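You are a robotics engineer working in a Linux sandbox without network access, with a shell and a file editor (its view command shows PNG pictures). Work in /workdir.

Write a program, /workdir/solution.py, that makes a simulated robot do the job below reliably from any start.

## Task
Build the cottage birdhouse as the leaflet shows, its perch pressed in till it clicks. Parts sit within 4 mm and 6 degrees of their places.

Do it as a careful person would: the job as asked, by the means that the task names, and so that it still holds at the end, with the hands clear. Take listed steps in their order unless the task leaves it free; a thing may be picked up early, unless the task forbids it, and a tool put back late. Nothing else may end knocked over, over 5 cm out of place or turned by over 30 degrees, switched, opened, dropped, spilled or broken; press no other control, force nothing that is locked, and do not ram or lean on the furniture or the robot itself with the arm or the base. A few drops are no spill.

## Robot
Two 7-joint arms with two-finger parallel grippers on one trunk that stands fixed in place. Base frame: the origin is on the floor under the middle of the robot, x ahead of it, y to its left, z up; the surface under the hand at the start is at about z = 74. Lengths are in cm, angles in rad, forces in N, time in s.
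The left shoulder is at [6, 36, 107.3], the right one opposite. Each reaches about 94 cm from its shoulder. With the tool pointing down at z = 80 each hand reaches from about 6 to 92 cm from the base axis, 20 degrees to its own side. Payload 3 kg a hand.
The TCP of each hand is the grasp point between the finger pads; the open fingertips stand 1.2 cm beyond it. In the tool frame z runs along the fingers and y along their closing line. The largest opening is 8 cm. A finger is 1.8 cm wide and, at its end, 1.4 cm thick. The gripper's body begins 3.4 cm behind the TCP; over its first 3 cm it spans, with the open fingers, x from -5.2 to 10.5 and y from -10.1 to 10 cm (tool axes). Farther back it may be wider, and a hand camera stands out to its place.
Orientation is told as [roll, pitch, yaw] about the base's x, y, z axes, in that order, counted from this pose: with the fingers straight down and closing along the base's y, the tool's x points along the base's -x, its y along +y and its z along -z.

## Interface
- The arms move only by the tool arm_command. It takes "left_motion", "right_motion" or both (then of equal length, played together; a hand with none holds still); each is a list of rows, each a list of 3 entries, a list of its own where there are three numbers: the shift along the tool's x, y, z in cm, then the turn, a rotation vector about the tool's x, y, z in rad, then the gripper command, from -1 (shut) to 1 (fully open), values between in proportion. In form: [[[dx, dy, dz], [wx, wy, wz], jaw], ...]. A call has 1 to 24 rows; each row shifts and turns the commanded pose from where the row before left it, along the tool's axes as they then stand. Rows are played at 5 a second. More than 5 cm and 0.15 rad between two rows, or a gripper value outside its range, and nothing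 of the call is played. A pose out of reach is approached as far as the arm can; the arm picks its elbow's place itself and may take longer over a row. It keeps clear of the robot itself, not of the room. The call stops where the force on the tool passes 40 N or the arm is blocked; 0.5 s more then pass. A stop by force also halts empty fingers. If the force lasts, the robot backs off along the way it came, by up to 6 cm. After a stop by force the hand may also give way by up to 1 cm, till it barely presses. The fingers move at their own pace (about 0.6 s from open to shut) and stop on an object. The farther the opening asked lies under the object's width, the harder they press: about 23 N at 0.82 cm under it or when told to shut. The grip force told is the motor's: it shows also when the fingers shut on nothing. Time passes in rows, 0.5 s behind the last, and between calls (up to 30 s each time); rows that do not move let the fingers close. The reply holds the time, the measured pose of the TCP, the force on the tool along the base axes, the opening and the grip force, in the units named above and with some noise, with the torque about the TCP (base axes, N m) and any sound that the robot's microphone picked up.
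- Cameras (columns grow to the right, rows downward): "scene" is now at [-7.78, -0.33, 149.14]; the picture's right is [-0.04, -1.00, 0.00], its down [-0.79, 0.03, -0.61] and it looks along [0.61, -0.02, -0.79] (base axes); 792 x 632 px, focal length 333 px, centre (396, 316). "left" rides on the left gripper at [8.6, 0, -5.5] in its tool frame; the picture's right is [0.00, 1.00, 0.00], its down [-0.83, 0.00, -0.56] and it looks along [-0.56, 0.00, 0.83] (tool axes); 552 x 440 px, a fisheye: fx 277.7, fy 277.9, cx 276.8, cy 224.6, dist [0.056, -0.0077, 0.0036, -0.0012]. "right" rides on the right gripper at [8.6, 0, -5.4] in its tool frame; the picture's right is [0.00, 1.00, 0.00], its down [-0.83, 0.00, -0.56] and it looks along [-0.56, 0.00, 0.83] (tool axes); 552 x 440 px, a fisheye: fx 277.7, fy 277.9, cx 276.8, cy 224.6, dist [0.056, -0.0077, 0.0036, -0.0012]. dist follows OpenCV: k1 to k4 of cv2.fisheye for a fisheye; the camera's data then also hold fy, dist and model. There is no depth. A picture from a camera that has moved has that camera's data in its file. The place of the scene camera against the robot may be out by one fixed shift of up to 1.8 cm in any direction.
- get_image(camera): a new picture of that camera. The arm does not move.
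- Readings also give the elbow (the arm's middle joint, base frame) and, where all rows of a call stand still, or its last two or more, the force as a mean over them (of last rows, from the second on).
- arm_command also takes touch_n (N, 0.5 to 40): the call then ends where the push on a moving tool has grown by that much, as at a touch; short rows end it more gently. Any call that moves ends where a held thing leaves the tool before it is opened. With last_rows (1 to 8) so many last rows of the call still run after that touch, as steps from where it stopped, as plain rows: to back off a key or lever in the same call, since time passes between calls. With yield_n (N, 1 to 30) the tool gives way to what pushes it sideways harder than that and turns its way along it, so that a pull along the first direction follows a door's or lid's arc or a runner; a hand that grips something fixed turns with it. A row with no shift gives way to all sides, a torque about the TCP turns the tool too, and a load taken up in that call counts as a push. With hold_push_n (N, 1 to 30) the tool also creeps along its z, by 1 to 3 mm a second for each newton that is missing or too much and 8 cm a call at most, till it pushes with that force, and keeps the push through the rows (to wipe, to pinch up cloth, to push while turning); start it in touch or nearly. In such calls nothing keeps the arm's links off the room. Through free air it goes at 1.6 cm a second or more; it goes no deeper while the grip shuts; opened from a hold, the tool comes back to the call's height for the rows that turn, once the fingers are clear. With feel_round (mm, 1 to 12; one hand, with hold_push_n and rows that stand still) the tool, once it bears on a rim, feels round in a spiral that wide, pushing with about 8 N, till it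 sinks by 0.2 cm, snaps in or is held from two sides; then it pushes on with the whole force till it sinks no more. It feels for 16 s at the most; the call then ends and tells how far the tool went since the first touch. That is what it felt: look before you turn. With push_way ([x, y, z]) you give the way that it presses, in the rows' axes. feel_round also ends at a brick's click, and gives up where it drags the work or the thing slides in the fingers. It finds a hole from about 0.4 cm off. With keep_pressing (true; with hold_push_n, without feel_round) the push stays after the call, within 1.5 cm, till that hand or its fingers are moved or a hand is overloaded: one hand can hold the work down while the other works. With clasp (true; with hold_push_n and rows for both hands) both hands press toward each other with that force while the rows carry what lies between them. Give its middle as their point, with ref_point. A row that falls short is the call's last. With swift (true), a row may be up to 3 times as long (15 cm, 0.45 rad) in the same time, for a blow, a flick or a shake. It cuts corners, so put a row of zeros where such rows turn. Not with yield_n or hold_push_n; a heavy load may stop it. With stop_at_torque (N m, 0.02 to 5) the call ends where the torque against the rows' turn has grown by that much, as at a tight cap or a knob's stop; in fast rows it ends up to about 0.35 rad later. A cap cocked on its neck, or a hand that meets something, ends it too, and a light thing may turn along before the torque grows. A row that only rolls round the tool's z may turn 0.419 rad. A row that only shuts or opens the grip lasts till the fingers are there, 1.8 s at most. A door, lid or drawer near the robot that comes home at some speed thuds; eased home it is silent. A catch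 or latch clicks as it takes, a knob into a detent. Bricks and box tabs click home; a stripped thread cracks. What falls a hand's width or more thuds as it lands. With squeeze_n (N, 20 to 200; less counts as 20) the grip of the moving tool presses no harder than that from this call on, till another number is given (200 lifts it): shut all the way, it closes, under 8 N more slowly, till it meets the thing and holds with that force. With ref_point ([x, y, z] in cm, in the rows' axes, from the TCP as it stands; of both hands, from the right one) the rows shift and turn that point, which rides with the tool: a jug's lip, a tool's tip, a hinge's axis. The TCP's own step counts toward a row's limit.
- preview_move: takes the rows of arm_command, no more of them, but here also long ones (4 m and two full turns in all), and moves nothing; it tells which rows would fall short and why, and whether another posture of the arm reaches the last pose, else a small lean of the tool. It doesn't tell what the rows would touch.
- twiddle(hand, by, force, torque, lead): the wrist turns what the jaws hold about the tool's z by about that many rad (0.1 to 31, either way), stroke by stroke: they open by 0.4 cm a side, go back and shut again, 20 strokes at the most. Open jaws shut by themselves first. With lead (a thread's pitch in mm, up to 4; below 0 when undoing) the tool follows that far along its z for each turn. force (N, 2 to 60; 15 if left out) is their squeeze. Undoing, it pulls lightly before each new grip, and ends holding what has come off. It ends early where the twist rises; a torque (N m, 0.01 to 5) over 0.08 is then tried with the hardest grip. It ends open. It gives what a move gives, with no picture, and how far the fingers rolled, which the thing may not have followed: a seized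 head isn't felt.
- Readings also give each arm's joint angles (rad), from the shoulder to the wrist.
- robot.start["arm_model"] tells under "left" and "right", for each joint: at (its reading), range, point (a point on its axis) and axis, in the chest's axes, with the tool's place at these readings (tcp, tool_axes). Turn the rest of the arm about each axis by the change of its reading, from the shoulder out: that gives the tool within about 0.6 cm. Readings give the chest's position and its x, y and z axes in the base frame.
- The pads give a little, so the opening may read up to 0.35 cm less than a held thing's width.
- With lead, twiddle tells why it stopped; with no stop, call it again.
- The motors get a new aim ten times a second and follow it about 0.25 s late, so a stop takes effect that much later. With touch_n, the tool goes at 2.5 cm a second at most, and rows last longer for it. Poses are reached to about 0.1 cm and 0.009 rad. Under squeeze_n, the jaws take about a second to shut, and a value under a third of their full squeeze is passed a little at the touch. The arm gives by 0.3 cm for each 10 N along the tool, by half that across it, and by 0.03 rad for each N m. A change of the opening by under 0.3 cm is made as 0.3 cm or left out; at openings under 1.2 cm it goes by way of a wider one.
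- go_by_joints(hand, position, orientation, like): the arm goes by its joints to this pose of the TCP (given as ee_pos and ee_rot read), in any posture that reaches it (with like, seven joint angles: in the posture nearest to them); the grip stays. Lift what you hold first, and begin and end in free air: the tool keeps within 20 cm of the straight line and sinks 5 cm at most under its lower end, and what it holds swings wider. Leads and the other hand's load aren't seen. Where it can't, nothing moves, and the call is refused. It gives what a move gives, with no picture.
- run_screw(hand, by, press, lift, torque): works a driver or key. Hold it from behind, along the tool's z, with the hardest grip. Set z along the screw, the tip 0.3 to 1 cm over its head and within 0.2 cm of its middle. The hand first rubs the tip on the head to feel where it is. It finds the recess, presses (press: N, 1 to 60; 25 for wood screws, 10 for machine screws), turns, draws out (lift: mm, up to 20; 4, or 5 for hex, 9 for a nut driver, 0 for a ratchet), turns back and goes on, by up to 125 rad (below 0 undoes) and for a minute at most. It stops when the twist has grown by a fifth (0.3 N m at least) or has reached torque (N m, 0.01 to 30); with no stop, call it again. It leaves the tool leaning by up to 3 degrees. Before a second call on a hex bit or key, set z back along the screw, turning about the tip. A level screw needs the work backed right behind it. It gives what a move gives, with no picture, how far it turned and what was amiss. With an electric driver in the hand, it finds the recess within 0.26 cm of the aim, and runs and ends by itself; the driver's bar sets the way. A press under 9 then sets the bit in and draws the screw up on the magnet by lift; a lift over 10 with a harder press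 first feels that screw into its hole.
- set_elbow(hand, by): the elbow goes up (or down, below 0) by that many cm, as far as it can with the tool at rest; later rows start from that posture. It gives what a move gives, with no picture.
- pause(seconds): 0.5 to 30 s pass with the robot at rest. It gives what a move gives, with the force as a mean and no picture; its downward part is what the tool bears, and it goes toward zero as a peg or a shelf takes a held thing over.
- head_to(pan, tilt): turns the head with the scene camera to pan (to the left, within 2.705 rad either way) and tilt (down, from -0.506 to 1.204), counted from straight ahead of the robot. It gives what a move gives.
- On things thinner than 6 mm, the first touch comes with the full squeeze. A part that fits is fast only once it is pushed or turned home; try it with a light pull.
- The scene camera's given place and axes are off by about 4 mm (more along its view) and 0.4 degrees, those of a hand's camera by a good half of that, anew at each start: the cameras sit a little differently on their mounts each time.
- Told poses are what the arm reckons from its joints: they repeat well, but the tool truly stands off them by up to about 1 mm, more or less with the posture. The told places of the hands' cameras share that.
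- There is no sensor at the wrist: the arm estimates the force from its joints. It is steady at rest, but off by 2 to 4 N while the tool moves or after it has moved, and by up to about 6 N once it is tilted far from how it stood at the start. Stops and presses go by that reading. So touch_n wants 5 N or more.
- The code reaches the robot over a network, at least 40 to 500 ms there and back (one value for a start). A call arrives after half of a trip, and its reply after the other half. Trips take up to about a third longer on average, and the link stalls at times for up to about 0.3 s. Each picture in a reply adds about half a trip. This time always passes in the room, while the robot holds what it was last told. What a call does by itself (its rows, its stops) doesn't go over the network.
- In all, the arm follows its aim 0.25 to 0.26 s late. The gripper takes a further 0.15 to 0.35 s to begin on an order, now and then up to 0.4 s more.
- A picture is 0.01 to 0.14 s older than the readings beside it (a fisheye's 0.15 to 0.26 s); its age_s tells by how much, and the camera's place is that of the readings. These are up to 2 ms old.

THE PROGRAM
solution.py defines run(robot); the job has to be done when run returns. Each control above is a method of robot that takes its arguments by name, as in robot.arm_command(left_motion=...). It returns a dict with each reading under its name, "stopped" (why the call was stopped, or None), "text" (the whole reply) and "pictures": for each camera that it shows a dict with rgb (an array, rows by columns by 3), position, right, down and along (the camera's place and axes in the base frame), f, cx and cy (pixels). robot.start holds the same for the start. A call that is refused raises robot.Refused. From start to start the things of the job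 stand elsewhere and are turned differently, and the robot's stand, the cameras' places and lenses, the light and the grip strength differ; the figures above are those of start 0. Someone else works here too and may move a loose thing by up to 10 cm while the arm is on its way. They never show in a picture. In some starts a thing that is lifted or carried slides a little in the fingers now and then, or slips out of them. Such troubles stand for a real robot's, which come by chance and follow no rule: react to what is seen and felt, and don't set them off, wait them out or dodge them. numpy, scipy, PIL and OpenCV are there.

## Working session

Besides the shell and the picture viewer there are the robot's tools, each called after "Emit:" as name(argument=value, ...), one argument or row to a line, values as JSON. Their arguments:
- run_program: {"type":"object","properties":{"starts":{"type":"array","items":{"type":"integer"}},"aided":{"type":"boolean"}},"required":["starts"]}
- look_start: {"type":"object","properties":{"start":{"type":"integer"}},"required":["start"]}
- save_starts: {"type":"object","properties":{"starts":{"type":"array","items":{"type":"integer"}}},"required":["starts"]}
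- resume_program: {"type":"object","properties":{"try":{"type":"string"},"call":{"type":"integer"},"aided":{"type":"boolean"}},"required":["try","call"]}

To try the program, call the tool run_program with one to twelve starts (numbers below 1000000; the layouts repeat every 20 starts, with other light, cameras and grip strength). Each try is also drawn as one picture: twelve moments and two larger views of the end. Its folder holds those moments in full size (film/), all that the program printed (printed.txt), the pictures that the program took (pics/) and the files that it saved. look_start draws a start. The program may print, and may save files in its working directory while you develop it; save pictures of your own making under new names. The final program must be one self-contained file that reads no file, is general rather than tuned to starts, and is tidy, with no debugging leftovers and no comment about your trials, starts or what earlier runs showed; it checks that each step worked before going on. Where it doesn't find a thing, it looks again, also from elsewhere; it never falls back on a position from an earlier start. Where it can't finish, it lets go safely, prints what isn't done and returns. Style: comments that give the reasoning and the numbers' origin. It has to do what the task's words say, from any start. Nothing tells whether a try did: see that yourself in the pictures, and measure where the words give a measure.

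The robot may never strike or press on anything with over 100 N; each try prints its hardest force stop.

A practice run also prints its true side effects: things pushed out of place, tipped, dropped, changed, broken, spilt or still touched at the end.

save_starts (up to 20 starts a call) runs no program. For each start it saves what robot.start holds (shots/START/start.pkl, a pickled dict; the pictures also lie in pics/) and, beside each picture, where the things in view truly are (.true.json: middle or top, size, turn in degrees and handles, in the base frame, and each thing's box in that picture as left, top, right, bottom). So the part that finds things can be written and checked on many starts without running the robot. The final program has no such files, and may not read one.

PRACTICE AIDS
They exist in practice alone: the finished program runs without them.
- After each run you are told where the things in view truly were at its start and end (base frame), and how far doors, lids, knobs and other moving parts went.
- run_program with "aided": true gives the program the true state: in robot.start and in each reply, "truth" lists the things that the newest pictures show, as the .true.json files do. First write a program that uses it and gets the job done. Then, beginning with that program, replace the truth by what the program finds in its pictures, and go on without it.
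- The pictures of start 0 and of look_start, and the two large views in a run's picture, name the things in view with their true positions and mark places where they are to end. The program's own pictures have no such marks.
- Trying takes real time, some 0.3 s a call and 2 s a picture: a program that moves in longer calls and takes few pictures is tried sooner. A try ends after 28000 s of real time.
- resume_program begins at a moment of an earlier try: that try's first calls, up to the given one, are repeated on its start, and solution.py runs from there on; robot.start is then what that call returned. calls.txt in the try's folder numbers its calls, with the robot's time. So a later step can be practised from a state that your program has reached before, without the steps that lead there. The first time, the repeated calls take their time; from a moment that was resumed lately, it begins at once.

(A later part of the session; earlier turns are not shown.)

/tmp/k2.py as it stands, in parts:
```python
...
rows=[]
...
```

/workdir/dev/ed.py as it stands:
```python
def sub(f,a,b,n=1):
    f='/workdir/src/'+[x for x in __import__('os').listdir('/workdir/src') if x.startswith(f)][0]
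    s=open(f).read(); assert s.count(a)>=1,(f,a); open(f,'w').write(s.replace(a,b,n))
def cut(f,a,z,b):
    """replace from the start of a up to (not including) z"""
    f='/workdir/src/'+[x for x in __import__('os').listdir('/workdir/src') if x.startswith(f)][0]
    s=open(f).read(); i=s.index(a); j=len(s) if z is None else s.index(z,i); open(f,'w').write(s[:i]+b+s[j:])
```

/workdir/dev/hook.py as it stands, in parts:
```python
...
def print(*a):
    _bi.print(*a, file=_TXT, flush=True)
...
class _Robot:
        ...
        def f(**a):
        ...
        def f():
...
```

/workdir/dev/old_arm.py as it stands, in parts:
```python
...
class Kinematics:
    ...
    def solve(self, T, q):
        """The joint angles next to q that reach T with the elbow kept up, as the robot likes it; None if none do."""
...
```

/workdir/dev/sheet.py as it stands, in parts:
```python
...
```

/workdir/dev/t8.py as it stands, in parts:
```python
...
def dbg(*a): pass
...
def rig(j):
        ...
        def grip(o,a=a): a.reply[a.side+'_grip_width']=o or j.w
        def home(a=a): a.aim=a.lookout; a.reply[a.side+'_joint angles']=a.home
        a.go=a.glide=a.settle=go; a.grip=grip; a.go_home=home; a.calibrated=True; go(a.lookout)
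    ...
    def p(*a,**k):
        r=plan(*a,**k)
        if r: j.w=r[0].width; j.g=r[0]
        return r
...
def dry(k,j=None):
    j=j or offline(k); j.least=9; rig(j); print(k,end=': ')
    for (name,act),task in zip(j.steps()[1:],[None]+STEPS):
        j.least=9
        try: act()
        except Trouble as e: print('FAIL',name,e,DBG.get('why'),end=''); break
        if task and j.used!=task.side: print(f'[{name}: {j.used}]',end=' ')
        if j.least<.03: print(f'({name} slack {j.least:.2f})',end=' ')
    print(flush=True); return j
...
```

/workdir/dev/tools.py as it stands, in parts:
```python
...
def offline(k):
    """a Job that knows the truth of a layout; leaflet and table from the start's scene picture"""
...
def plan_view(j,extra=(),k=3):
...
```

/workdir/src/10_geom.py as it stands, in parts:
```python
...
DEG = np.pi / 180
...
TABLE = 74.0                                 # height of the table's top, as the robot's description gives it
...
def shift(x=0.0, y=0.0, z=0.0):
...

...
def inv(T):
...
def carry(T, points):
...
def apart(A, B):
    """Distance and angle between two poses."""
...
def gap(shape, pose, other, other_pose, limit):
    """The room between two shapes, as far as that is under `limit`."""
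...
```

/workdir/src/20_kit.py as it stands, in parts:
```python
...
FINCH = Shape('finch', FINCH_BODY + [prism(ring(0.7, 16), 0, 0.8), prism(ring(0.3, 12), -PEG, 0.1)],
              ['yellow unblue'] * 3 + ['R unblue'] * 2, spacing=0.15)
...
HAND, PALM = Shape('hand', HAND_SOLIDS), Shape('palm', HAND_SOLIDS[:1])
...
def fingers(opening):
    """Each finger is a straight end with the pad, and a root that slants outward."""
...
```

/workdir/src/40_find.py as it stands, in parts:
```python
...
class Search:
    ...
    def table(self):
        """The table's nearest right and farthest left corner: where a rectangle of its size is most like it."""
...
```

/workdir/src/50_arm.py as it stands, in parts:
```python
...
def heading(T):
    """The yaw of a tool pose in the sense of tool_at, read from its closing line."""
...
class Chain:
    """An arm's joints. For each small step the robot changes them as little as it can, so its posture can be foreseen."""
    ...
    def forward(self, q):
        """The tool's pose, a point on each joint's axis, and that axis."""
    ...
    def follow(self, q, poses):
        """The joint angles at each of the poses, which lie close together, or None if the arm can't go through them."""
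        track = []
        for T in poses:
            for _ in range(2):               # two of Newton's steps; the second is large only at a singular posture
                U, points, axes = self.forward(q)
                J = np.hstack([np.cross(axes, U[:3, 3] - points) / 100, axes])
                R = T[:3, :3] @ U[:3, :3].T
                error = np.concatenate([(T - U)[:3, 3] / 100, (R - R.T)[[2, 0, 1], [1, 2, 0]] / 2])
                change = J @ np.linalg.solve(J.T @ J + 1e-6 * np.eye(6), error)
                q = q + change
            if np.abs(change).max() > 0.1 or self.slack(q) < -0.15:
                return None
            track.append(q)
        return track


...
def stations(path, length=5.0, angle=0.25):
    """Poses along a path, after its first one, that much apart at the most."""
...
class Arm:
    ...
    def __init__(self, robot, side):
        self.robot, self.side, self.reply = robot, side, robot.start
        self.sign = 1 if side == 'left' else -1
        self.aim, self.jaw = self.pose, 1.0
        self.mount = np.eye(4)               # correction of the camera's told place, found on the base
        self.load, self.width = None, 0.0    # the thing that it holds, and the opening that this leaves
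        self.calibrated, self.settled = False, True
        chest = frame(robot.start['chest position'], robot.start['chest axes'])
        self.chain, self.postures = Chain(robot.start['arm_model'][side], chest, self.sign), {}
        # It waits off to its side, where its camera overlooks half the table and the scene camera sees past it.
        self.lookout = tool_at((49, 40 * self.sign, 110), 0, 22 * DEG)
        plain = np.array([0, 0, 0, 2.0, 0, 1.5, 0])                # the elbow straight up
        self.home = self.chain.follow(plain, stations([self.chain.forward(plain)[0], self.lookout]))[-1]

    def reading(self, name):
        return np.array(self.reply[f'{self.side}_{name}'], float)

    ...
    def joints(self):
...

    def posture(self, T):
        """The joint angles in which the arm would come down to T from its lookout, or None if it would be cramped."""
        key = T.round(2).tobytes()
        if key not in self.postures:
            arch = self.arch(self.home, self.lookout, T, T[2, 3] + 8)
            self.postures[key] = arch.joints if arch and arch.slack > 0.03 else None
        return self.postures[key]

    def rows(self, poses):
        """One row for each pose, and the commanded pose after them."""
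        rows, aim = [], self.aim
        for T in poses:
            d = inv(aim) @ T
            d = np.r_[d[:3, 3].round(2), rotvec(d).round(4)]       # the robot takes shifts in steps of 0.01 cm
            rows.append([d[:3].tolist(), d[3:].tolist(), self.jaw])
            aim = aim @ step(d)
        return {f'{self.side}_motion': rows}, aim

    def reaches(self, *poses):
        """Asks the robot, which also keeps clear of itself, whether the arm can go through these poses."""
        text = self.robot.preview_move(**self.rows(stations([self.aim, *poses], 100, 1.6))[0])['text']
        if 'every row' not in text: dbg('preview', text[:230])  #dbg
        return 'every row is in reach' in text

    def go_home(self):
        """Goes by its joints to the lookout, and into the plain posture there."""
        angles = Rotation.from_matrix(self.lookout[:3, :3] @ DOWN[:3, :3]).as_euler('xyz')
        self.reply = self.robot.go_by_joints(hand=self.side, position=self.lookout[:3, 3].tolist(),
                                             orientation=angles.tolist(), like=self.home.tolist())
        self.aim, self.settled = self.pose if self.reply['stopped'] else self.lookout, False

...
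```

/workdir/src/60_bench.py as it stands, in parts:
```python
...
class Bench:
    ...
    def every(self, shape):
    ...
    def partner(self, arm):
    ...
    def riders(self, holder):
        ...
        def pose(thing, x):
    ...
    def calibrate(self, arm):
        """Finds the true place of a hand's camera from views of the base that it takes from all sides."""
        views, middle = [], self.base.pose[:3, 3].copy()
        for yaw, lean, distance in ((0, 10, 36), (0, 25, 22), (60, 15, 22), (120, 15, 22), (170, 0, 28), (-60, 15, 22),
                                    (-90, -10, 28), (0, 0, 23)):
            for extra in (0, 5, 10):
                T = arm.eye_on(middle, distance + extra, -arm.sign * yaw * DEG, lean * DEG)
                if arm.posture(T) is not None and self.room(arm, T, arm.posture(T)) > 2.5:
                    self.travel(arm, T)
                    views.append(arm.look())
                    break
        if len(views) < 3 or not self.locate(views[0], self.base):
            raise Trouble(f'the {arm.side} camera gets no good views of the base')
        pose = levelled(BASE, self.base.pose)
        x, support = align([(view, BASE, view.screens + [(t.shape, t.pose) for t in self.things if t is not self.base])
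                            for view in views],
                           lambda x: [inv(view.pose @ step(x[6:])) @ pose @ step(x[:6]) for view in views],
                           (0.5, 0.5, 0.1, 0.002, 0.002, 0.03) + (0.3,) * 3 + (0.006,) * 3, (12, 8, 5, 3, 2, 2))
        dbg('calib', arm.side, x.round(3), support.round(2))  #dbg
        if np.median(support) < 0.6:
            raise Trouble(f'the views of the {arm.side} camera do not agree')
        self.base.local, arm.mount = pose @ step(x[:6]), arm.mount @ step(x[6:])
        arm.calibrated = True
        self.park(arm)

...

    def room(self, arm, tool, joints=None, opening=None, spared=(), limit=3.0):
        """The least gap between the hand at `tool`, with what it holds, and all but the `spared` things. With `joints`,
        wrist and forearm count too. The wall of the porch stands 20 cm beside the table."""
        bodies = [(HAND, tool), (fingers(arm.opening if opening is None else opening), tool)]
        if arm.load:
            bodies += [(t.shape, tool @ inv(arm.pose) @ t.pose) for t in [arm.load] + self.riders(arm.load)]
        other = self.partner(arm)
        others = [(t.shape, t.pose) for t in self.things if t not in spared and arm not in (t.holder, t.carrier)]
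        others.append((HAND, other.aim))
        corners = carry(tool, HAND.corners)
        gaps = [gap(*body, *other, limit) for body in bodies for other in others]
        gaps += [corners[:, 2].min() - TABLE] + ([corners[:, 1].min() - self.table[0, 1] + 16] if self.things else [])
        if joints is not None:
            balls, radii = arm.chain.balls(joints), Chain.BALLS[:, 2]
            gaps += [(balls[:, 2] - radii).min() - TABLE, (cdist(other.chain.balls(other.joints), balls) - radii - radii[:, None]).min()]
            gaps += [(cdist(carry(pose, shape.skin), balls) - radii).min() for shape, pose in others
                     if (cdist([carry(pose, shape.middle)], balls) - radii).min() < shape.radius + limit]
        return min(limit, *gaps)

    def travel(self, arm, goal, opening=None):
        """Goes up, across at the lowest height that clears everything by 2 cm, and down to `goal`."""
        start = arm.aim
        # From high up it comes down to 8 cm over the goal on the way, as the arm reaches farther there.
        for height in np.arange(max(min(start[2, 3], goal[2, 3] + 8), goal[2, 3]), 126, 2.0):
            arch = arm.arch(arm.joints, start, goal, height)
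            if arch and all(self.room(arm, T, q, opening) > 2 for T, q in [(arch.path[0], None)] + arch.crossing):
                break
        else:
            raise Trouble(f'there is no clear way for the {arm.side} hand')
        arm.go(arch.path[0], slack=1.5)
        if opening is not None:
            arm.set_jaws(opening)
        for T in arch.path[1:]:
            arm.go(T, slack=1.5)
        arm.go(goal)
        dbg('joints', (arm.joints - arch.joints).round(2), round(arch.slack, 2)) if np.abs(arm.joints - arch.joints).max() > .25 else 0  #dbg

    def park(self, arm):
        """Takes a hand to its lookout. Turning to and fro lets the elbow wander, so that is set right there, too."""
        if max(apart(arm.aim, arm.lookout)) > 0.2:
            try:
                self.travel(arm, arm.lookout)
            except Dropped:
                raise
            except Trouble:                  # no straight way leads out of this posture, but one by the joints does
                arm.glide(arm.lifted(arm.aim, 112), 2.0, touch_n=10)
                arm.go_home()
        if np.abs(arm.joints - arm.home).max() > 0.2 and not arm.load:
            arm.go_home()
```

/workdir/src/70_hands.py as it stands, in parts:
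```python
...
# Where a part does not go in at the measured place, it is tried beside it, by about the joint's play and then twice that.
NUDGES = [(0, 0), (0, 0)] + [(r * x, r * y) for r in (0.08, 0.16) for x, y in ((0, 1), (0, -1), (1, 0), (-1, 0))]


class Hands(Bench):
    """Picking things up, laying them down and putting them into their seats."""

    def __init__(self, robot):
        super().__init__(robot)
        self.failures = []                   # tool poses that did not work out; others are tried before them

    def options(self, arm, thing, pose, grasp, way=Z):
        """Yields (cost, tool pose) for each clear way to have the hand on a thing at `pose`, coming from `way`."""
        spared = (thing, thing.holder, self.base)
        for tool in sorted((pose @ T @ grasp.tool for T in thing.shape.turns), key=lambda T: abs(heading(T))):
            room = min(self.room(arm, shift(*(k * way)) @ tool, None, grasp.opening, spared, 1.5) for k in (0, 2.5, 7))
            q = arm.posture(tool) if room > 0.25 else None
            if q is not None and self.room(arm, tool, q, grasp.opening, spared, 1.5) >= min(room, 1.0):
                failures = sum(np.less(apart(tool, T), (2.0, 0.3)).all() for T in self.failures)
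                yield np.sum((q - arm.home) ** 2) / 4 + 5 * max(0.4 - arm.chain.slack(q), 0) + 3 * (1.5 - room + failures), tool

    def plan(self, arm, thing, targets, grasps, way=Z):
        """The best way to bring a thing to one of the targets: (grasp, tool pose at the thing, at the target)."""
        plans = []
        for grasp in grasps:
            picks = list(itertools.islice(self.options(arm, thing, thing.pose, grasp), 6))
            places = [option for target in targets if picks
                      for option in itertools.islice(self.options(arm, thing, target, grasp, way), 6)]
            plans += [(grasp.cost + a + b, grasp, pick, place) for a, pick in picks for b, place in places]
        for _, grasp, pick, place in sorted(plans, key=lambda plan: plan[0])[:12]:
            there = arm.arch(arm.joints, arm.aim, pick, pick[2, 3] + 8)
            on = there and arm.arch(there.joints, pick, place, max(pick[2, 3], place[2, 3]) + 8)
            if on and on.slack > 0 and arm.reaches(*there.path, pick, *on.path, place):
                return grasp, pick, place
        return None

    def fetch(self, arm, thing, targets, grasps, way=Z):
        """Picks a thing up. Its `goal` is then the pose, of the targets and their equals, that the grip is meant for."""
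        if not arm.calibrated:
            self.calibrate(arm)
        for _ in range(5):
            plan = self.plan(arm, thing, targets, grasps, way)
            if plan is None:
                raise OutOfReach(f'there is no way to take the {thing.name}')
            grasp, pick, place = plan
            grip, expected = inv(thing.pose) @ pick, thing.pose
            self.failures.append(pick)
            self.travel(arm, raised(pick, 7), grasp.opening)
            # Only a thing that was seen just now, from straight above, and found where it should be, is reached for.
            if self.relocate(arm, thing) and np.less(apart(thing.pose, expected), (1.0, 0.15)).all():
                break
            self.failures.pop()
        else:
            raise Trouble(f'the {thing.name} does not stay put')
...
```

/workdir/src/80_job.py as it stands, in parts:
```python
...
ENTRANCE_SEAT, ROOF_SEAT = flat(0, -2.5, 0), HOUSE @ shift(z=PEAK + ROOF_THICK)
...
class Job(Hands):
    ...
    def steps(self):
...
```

```bash
cd /workdir; cat >> /tmp/k2.py <<'EOF'
for i,(side,n,k,d,q,N) in enumerate(rows):
    if abs(d)>.04: print('BIG',side[0],n,'%.3f'%d,rows[i-1][4].round(2),q.round(2))
EOF
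python3 /tmp/k2.py | grep BIG
```

```text
BIG l 46 0.070 [-0.49 -0.11  0.32  2.3   0.04  0.94  0.6 ] [-0.47 -0.2   0.39  2.38  0.09  0.94  0.27]
BIG l 63 0.052 [ 0.06 -0.81  0.74  3.02  0.98  0.12 -0.33] [ 0.28 -0.75  0.34  3.02  1.    0.18 -0.82]
BIG l 91 0.057 [ 0.03 -0.22  0.05  2.41  0.44  1.2   0.89] [-0.03 -0.35  0.06  2.56  0.62  1.16  1.01]
BIG l 119 -0.060 [ 0.41 -0.17 -0.11  2.4  -0.2   0.75  0.76] [ 0.45 -0.37 -0.06  2.66 -0.42  0.54  0.85]
BIG l 121 -0.474 [ 0.38 -0.56  0.07  2.89 -0.63  0.31  0.96] [ 0.4  -0.72  0.07  3.03 -1.15  0.13  1.33]
BIG r 267 0.048 [ 0.11  0.35  0.72  1.79 -0.39  1.25 -0.63] [ 0.12  0.44  0.75  1.7  -0.55  1.31 -0.86]
BIG r 276 0.107 [-0.53 -0.1   0.54  2.41  0.    0.42 -3.01] [-0.7  -0.2   0.7   2.49 -0.17  0.42 -2.51]
BIG r 291 -0.273 [-1.87 -0.68  1.98  1.67  0.08  1.78 -0.83] [-2.06 -0.13  2.39  1.99 -0.25  1.5  -0.6 ]
```

```bash
cd /workdir; cat > /tmp/e.py <<'EOF'
exec(open('/workdir/dev/ed.py').read())
cut('50',"            for _ in range(2):               # two of Newton's",'            track.append(q)','''            for _ in range(10):              # Newton's steps; near a singular posture it takes several short ones
                U, points, axes = self.forward(q)
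                J = np.hstack([np.cross(axes, U[:3, 3] - points) / 100, axes])
                R = T[:3, :3] @ U[:3, :3].T
                error = np.concatenate([(T - U)[:3, 3] / 100, (R - R.T)[[2, 0, 1], [1, 2, 0]] / 2])
                change = J @ np.linalg.solve(J.T @ J + 1e-6 * np.eye(6), error)
                size = np.abs(change).max()
                q = q + change / max(size / 0.2, 1)
                if size < 0.05:
                    break
            if size >= 0.05 or self.slack(q) < -0.15:
                return None
''')
cut('50',"        plain = np.array([0, 0, 0","    def reading(",'''        # The postures in which it may set out from there: the elbow straight up, or swung in or out by 30 to 50 degrees.
        seeds = [np.array([1.3 * side, -swing, -1.2 * side, 2.1, -0.6 * side * swing, 1.6, 0.6 * side * swing])
                 for side, swing in ((0, 0), (-1, 0.45), (1, 0.5), (-1, 0.75), (1, 0.8))]
        self.homes = [self.chain.follow(q, stations([self.chain.forward(q)[0], self.lookout]))[-1] for q in seeds]

''')
cut('50','    def posture(self, T)','    def rows(','''    def posture(self, T, home=0):
        """The joint angles in which the arm would come down to T from its lookout, or None if it would be cramped."""
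        key = T.round(2).tobytes(), home
        if key not in self.postures:
            arch = self.arch(self.homes[home], self.lookout, T, T[2, 3] + 8)
            self.postures[key] = arch.joints if arch and arch.slack > 0.05 else None
        return self.postures[key]

''')
sub('50','''    def go_home(self):
        """Goes by its joints to the lookout, and into the plain posture there."""''','''    def go_home(self, home):
        """Goes by its joints to the lookout, and into one of its postures there."""''')
sub('50','like=self.home.tolist()','like=self.homes[home].tolist()')
sub('60','def park(self, arm):','def park(self, arm, home=0):')
sub('60','''                arm.go_home()
        if np.abs(arm.joints - arm.home).max() > 0.2 and not arm.load:
            arm.go_home()''','''                arm.go_home(home)
        if np.abs(arm.joints - arm.homes[home]).max() > 0.2 and not arm.load:
            arm.go_home(home)''')
cut('70','    def options(','    def fetch(','''    def options(self, arm, thing, pose, grasp, way=Z):
        """Yields (cost, tool pose) for each clear way to have the hand on a thing at `pose`, coming from `way`."""
        spared = (thing, thing.holder, self.base)
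        for tool in sorted((pose @ T @ grasp.tool for T in thing.shape.turns), key=lambda T: abs(heading(T))):
            room = min(self.room(arm, shift(*(k * way)) @ tool, None, grasp.opening, spared, 1.5) for k in (0, 2.5, 7))
            for home in range(len(arm.homes)) if room > 0.25 else ():
                q = arm.posture(tool, home)
                if q is not None and self.room(arm, tool, q, grasp.opening, spared, 1.0) >= min(room, 1.0):
                    failures = sum(np.less(apart(tool, T), (2.0, 0.3)).all() for T in self.failures)
                    yield np.sum((q - arm.homes[home]) ** 2) / 4 + (home > 0) + 3 * (1.5 - room + failures), tool
                    break

    def plan(self, arm, thing, targets, grasps, way=Z):
        """The best way to bring a thing to one of the targets, or None."""
        pairs, plans = [], []
        for grasp in grasps:
            picks = list(itertools.islice(self.options(arm, thing, thing.pose, grasp), 5))
            places = [option for target in targets if picks
                      for option in itertools.islice(self.options(arm, thing, target, grasp, way), 5)]
            pairs += [(grasp.cost + a + b, grasp, pick, place) for a, pick in picks for b, place in places]
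        for cost, grasp, pick, place in sorted(pairs, key=lambda pair: pair[0])[:12]:
            for home in range(len(arm.homes)):
                q = arm.posture(pick, home)
                if q is None or any(price <= cost + 0.3 * home for price, _ in plans):
                    continue
                arch = arm.arch(q, pick, place, max(pick[2, 3], place[2, 3]) + 8)
                if arch and arch.slack > 0 and min(self.arm_room(arm, q), self.arm_room(arm, arch.joints)) > 1:
                    # Near a stop, or with the wrist stretched straight, the arm follows its aim less well.
                    slack = min(arch.slack, arm.chain.slack(q), abs(q[5]), abs(arch.joints[5]))
                    plans.append((cost + 0.3 * home + 10 * max(0.4 - slack, 0), Plan(home, grasp, pick, place)))
        return min(plans, key=lambda plan: plan[0], default=(0, None))[1]

''')
sub('70','''if q is not None and self.room(arm, tool, q, grasp.opening, spared, 1.0) >= min(room, 1.0):''','''if q is not None and self.arm_room(arm, q) > 1:''')
sub('70','tool, None, grasp.opening, spared, 1.5)','tool, grasp.opening, spared, 1.5)')
sub('70','''class Hands(Bench):''','''Plan = collections.namedtuple('Plan', 'home grasp pick place')     # posture to set out in, grasp, the two tool poses


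class Hands(Bench):''')
sub('70','for x, y in ((0, 1), (0, -1), (1, 0), (-1, 0))]\n\n\n','for x, y in ((0, 1), (0, -1), (1, 0), (-1, 0))]\n')
sub('70','''            grasp, pick, place = plan
''','''            home, grasp, pick, place = plan
            dbg('plan', thing.name, arm.side, home, pick[:3, 3], round(heading(pick) / DEG), round(heading(place) / DEG))  #dbg
            self.park(arm, home)
''')
cut('60','    def room(','    def travel(','''    def obstacles(self, arm, spared=()):
        return [(t.shape, t.pose) for t in self.things if t not in spared and arm not in (t.holder, t.carrier)] + [
            (HAND, self.partner(arm).aim)]

    def room(self, arm, tool, opening=None, spared=(), limit=3.0):
        """The least gap between the hand at `tool`, with what it holds, and all but the `spared` things."""
        bodies = [(HAND, tool), (fingers(arm.opening if opening is None else opening), tool)]
        if arm.load:
            bodies += [(t.shape, tool @ inv(arm.pose) @ t.pose) for t in [arm.load] + self.riders(arm.load)]
        _, right, lowest = carry(tool, HAND.corners).min(axis=0)
        porch = -np.inf if self.table is None else self.table[0, 1] - 16       # its wall is 18 to 20 cm from the table
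        return min(lowest - TABLE, right - porch,
                   *(gap(*body, *other, limit) for other in self.obstacles(arm, spared) for body in bodies))

    def arm_room(self, arm, joints, limit=3.0):
        """The same for wrist and forearm at these joint angles."""
        balls, radii, other = arm.chain.balls(joints), Chain.BALLS[:, 2], self.partner(arm)
        gaps = [(cdist(carry(pose, shape.skin), balls) - radii).min() for shape, pose in self.obstacles(arm)
                if (cdist([carry(pose, shape.middle)], balls) - radii).min() < shape.radius + limit]
        return min(limit, (balls[:, 2] - radii).min() - TABLE, *gaps,
                   (cdist(other.chain.balls(other.joints), balls) - radii - radii[:, None]).min())

''')
sub('60','''if arch and all(self.room(arm, T, q, opening) > 2 for T, q in [(arch.path[0], None)] + arch.crossing):''',
'''if arch and self.room(arm, arch.path[0], opening) > 2 and all(
                    self.room(arm, T, opening) > 2 and self.arm_room(arm, q) > 1.5 for T, q in arch.crossing):''')
sub('60','''self.room(arm, T, arm.posture(T)) > 2.5:''','''min(self.room(arm, T), self.arm_room(arm, arm.posture(T))) > 2.5:''')
sub('80','''self.room(
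                    arm, tool, arm.posture(tool), 8, self.riders(self.base)) > 1.5:''','''min(
                    self.room(arm, tool, 8, self.riders(self.base)), self.arm_room(arm, arm.posture(tool))) > 1.5:''')
cut('50','    def reaches(','    def go_home(','')
EOF
python3 /tmp/e.py; sed -i 's/=a.home$/=a.homes[0]/' dev/tools.py; sed -i "s/def home(a=a): a.aim=a.lookout; a.reply\[a.side+'_joint angles'\]=a.home/def home(k,a=a): a.aim=a.lookout; a.reply[a.side+'_joint angles']=a.homes[k]/; s/j.w=r\[0\].width; j.g=r\[0\]/j.w=r.grasp.width; j.g=r/" dev/t8.py; sed -i "s/        if j.least<.03/        if task and j.g.home: print(f'{name[-7:]}:h{j.g.home}',end=' ')\n        if j.least<.03/" dev/t8.py
cat > dev/dry.sh <<'EOF'
cd /workdir; python3 dev/t8.py 0 1 2 3 4 5 6 7 8 9 > /tmp/a.txt 2>&1 & python3 dev/t8.py 10 11 12 13 14 15 16 17 18 19 > /tmp/b.txt 2>&1; wait; cat /tmp/a.txt /tmp/b.txt | sed 's/picket //g; s/corner //g; s/there is //' | cut -c1-220
EOF
time bash dev/dry.sh
```

```text
0: site [52.  0.] -90 ['finch'] 2s ed cake:h1 st plug:h1  post 1:h1  wall 1:h1 fence 1:h4 
1: site [58. -4.] -90 [] 6s ed cake:h1 st plug:h1  post 1:h1  post 2:h1 [perch: left] fence 1:h2 fence 2:h3 FAIL finch kinematics None
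2: site [52. -4.] -90 [] 2s ed cake:h1 st plug:h1  post 1:h1  wall 1:h1 (perch slack -0.00) fence 1:h2 fence 2:h1 
3: site [60. -8.] -90 [] 2s ed cake:h1 st plug:h1 [perch: left] fence 1:h2 fence 2:h3 FAIL finch no clear way for the right hand None
4: site [52. -2.] -90 ['perch'] 1s ed cake:h1 st plug:h3  wall 1:h1 fence 1:h3 fence 2:h3 
5: site [52. -2.] -90 ['perch'] 4s  post 1:h1 fence 1:h4 fence 2:h3 
6: site [52. -2.] -90 ['perch'] 2s ed cake:h3 st plug:h1 fence 1:h3 fence 2:h3 
7: site [54. -2.] -90 ['finch', 'perch'] 2s ed cake:h3 fence 1:h3 fence 2:h3 FAIL finch no way to take the finch ('perch', False)
8: site [52.  0.] -90 ['finch'] 4s [perch: left] fence 1:h3 fence 2:h3 
9: site [52. -2.] -90 ['perch'] 2s ed cake:h3 st plug:h1 fence 1:h3 fence 2:h3 FAIL finch no way to take the finch ('perch', False)
10: FAIL base no room for the house ('perch', False)
11: site [52. -4.] -90 [] 1s ed cake:h1 st plug:h1  post 1:h1  post 2:h1 fence 1:h4 fence 2:h3 
12: site [52.  2.] -90 ['finch'] 4s ed cake:h1 fence 1:h3 fence 2:h3 FAIL finch no way to take the finch ('perch', False)
13: site [52. -2.] -90 ['finch', 'perch'] 1s ed cake:h1 st plug:h1 fence 1:h3 fence 2:h3 
14: site [52. -6.] -90 ['perch', 'finch'] 7s ed cake:h1 st plug:h3  post 1:h1 FAIL perch no way to take the perch ('post', True)
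15: site [52. -2.] -90 ['finch', 'perch'] 2s ed cake:h3 fence 1:h3 fence 2:h3 
16: site [52. -2.] -90 ['perch'] 5s st plug:h1  wall 1:h1 fence 1:h3 fence 2:h3 
17: site [ 64. -12.] -90 ['finch'] 14s ed cake:h2 FAIL post 1 no clear way for the right hand ('post', True)
18: site [52. -2.] -90 ['perch'] 2s ed cake:h1 st plug:h1 fence 1:h1 [finch: left] 
19: site [52. -2.] -90 [] 1s ed cake:h1 fence 1:h3 fence 2:h3 
real	2m12.028s
user	3m26.266s
sys	0m0.230s
```

```bash
cd /workdir; sed -i 's/10 \* max(0.4 - slack, 0)/12 * max(0.3 - slack, 0)/' src/70_hands.py; cat > dev/t9.py <<'EOF'
import sys; _a=sys.argv; sys.argv=['x']; __name__='m'
exec(open('/workdir/dev/t8.py').read())
def upto(k,stop):
    j=offline(k); j.least=9; rig(j)
    for name,act in j.steps()[1:]:
        if stop in name: break
        act()
    for a in j.arms: j.park(a)
    return j
def why(j,arm,thing,pose,g,way=Z,n=4):
    sp=(thing,thing.holder,j.base)
    for T in thing.shape.turns[:n]:
        tool=pose@T@g.tool; o=[]
        for h in arm.homes:
            ar=arm.arch(h,arm.lookout,tool,tool[2,3]+8); o.append(ar and '%.2f/%.1f'%(ar.slack,j.arm_room(arm,ar.joints)))
        print('  ',arm.side,tool[:3,3].round(),'h %d'%(heading(tool)/DEG),'room',*['%.2f'%j.room(arm,shift(*(k*way))@tool,g.opening,sp,1.5) for k in (0,2.5,7)],*o)
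EOF
cat > /tmp/d.py <<'EOF'
exec(open('/workdir/dev/t9.py').read())
ims=[]
for k in (7,1):
    j=upto(k,'finch'); f=j.every(FINCH)[0]; print()
    for g in FINCH.grasps:
        why(j,j.right,f,f.pose,g); why(j,j.right,f,j.base.pose@ROOF_SEAT,g); why(j,j.left,f,j.base.pose@ROOF_SEAT,g)
    ims.append(plan_view(j))
for k in (10,17,14): ims.append(plan_view(offline(k)))
ims.append(ims[-1]*0)
cv2.imwrite('view/a.png',np.vstack([np.hstack(ims[:3]),np.hstack(ims[3:])]))
EOF
python3 /tmp/d.py
```

```text
site [54. -2.] -90 ['finch', 'perch'] 3s 
   right [ 47. -51.  76.] h -164 room 1.32 1.50 1.50 0.40/3.0 0.38/3.0 0.09/3.0 0.34/3.0 0.24/2.4
   right [57. -2. 98.] h 180 room 1.50 1.50 1.50 0.30/3.0 0.31/3.0 None 0.31/3.0 None
   left [57. -2. 98.] h 180 room 1.50 1.50 1.50 0.14/3.0 0.15/3.0 None 0.15/3.0 None
   right [ 47. -51.  74.] h 16 room -21.60 -19.10 -14.60 None 0.16/-16.0 None 0.15/-15.9 None
   right [56. -2. 98.] h 0 room 1.50 1.50 1.50 0.17/3.0 0.66/3.0 0.21/3.0 0.50/3.0 0.27/3.0
   left [56. -2. 98.] h 0 room 1.50 1.50 1.50 0.18/3.0 0.68/3.0 0.27/3.0 0.45/3.0 0.39/3.0
site [58. -4.] -90 [] 6s 
   right [32. -8. 76.] h 24 room 0.54 0.54 1.50 0.66/3.0 0.53/3.0 -0.10/3.0 0.67/3.0 -0.01/3.0
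   right [61. -4. 98.] h -180 room 1.50 1.50 1.50 0.14/3.0 0.13/3.0 None 0.13/3.0 None
   left [61. -4. 98.] h -180 room 1.50 1.50 1.50 None None None None None
   right [32. -8. 74.] h -155 room -21.60 -19.10 -14.60 None -0.07/-16.2 None -0.10/-16.5 None
   right [60. -4. 98.] h 0 room 1.50 1.50 1.50 0.22/3.0 0.71/3.0 0.33/3.0 0.59/3.0 0.60/3.0
   left [60. -4. 98.] h 0 room 1.50 1.50 1.50 0.26/3.0 0.68/3.0 0.57/3.0 0.46/3.0 0.68/3.0
```

View /workdir/view/a.png

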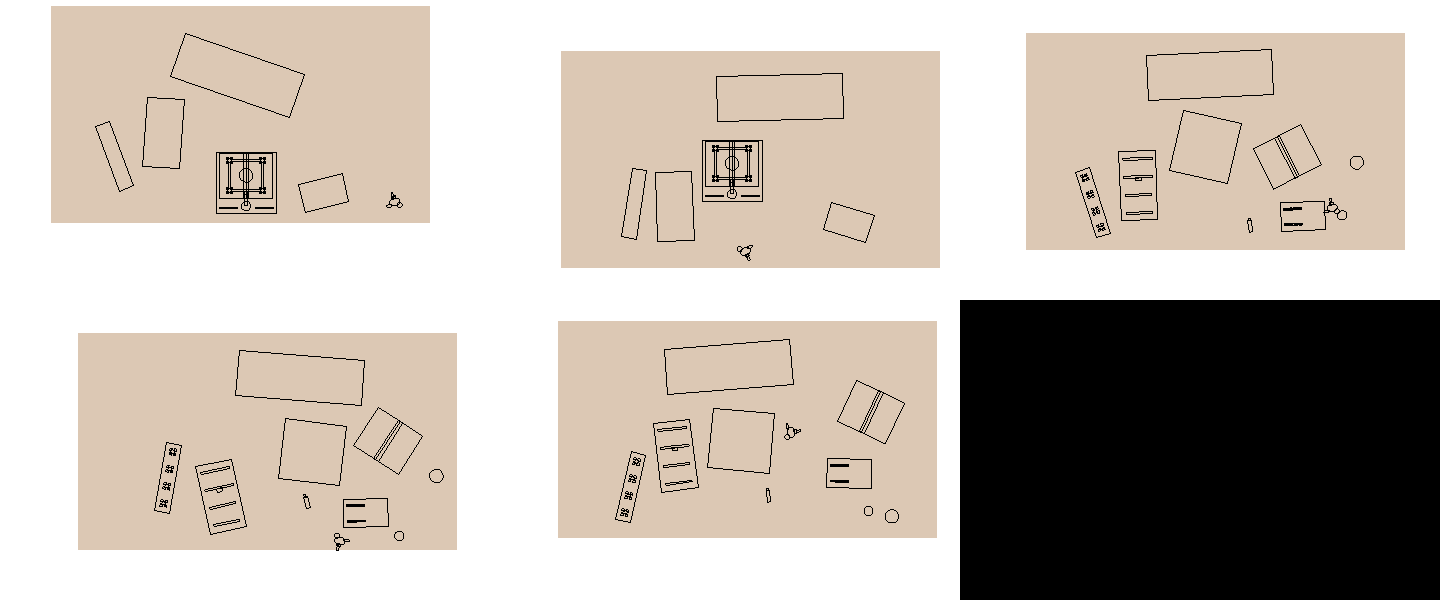

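```bash
cd /workdir && wc -l src/*.py && ls dev
```

```text
  307 src/10_geom.py
  158 src/20_kit.py
  153 src/30_vision.py
  155 src/40_find.py
  257 src/50_arm.py
  230 src/60_bench.py
  214 src/70_hands.py
  283 src/80_job.py
 1757 total
_cfg.py
cache_leaf0.pkl
cache_leaf1.pkl
cache_leaf10.pkl
cache_leaf11.pkl
cache_leaf12.pkl
cache_leaf13.pkl
cache_leaf14.pkl
cache_leaf15.pkl
cache_leaf16.pkl
cache_leaf17.pkl
cache_leaf18.pkl
cache_leaf19.pkl
cache_leaf2.pkl
cache_leaf3.pkl
cache_leaf4.pkl
cache_leaf5.pkl
cache_leaf6.pkl
cache_leaf7.pkl
cache_leaf8.pkl
cache_leaf9.pkl
dry.sh
e1.py
e2.py
e3.py
e4.py
e5.py
e6.py
ed.py
geo.py
hook.py
lib0.py
log.sh
m6.pkl
mk.py
old_arm.py
sheet.py
sum.sh
summ.py
t1.py
t2.py
t3.py
t4.py
t5.py
t6.py
t7.py
t8.py
t9.py
tools.py
```

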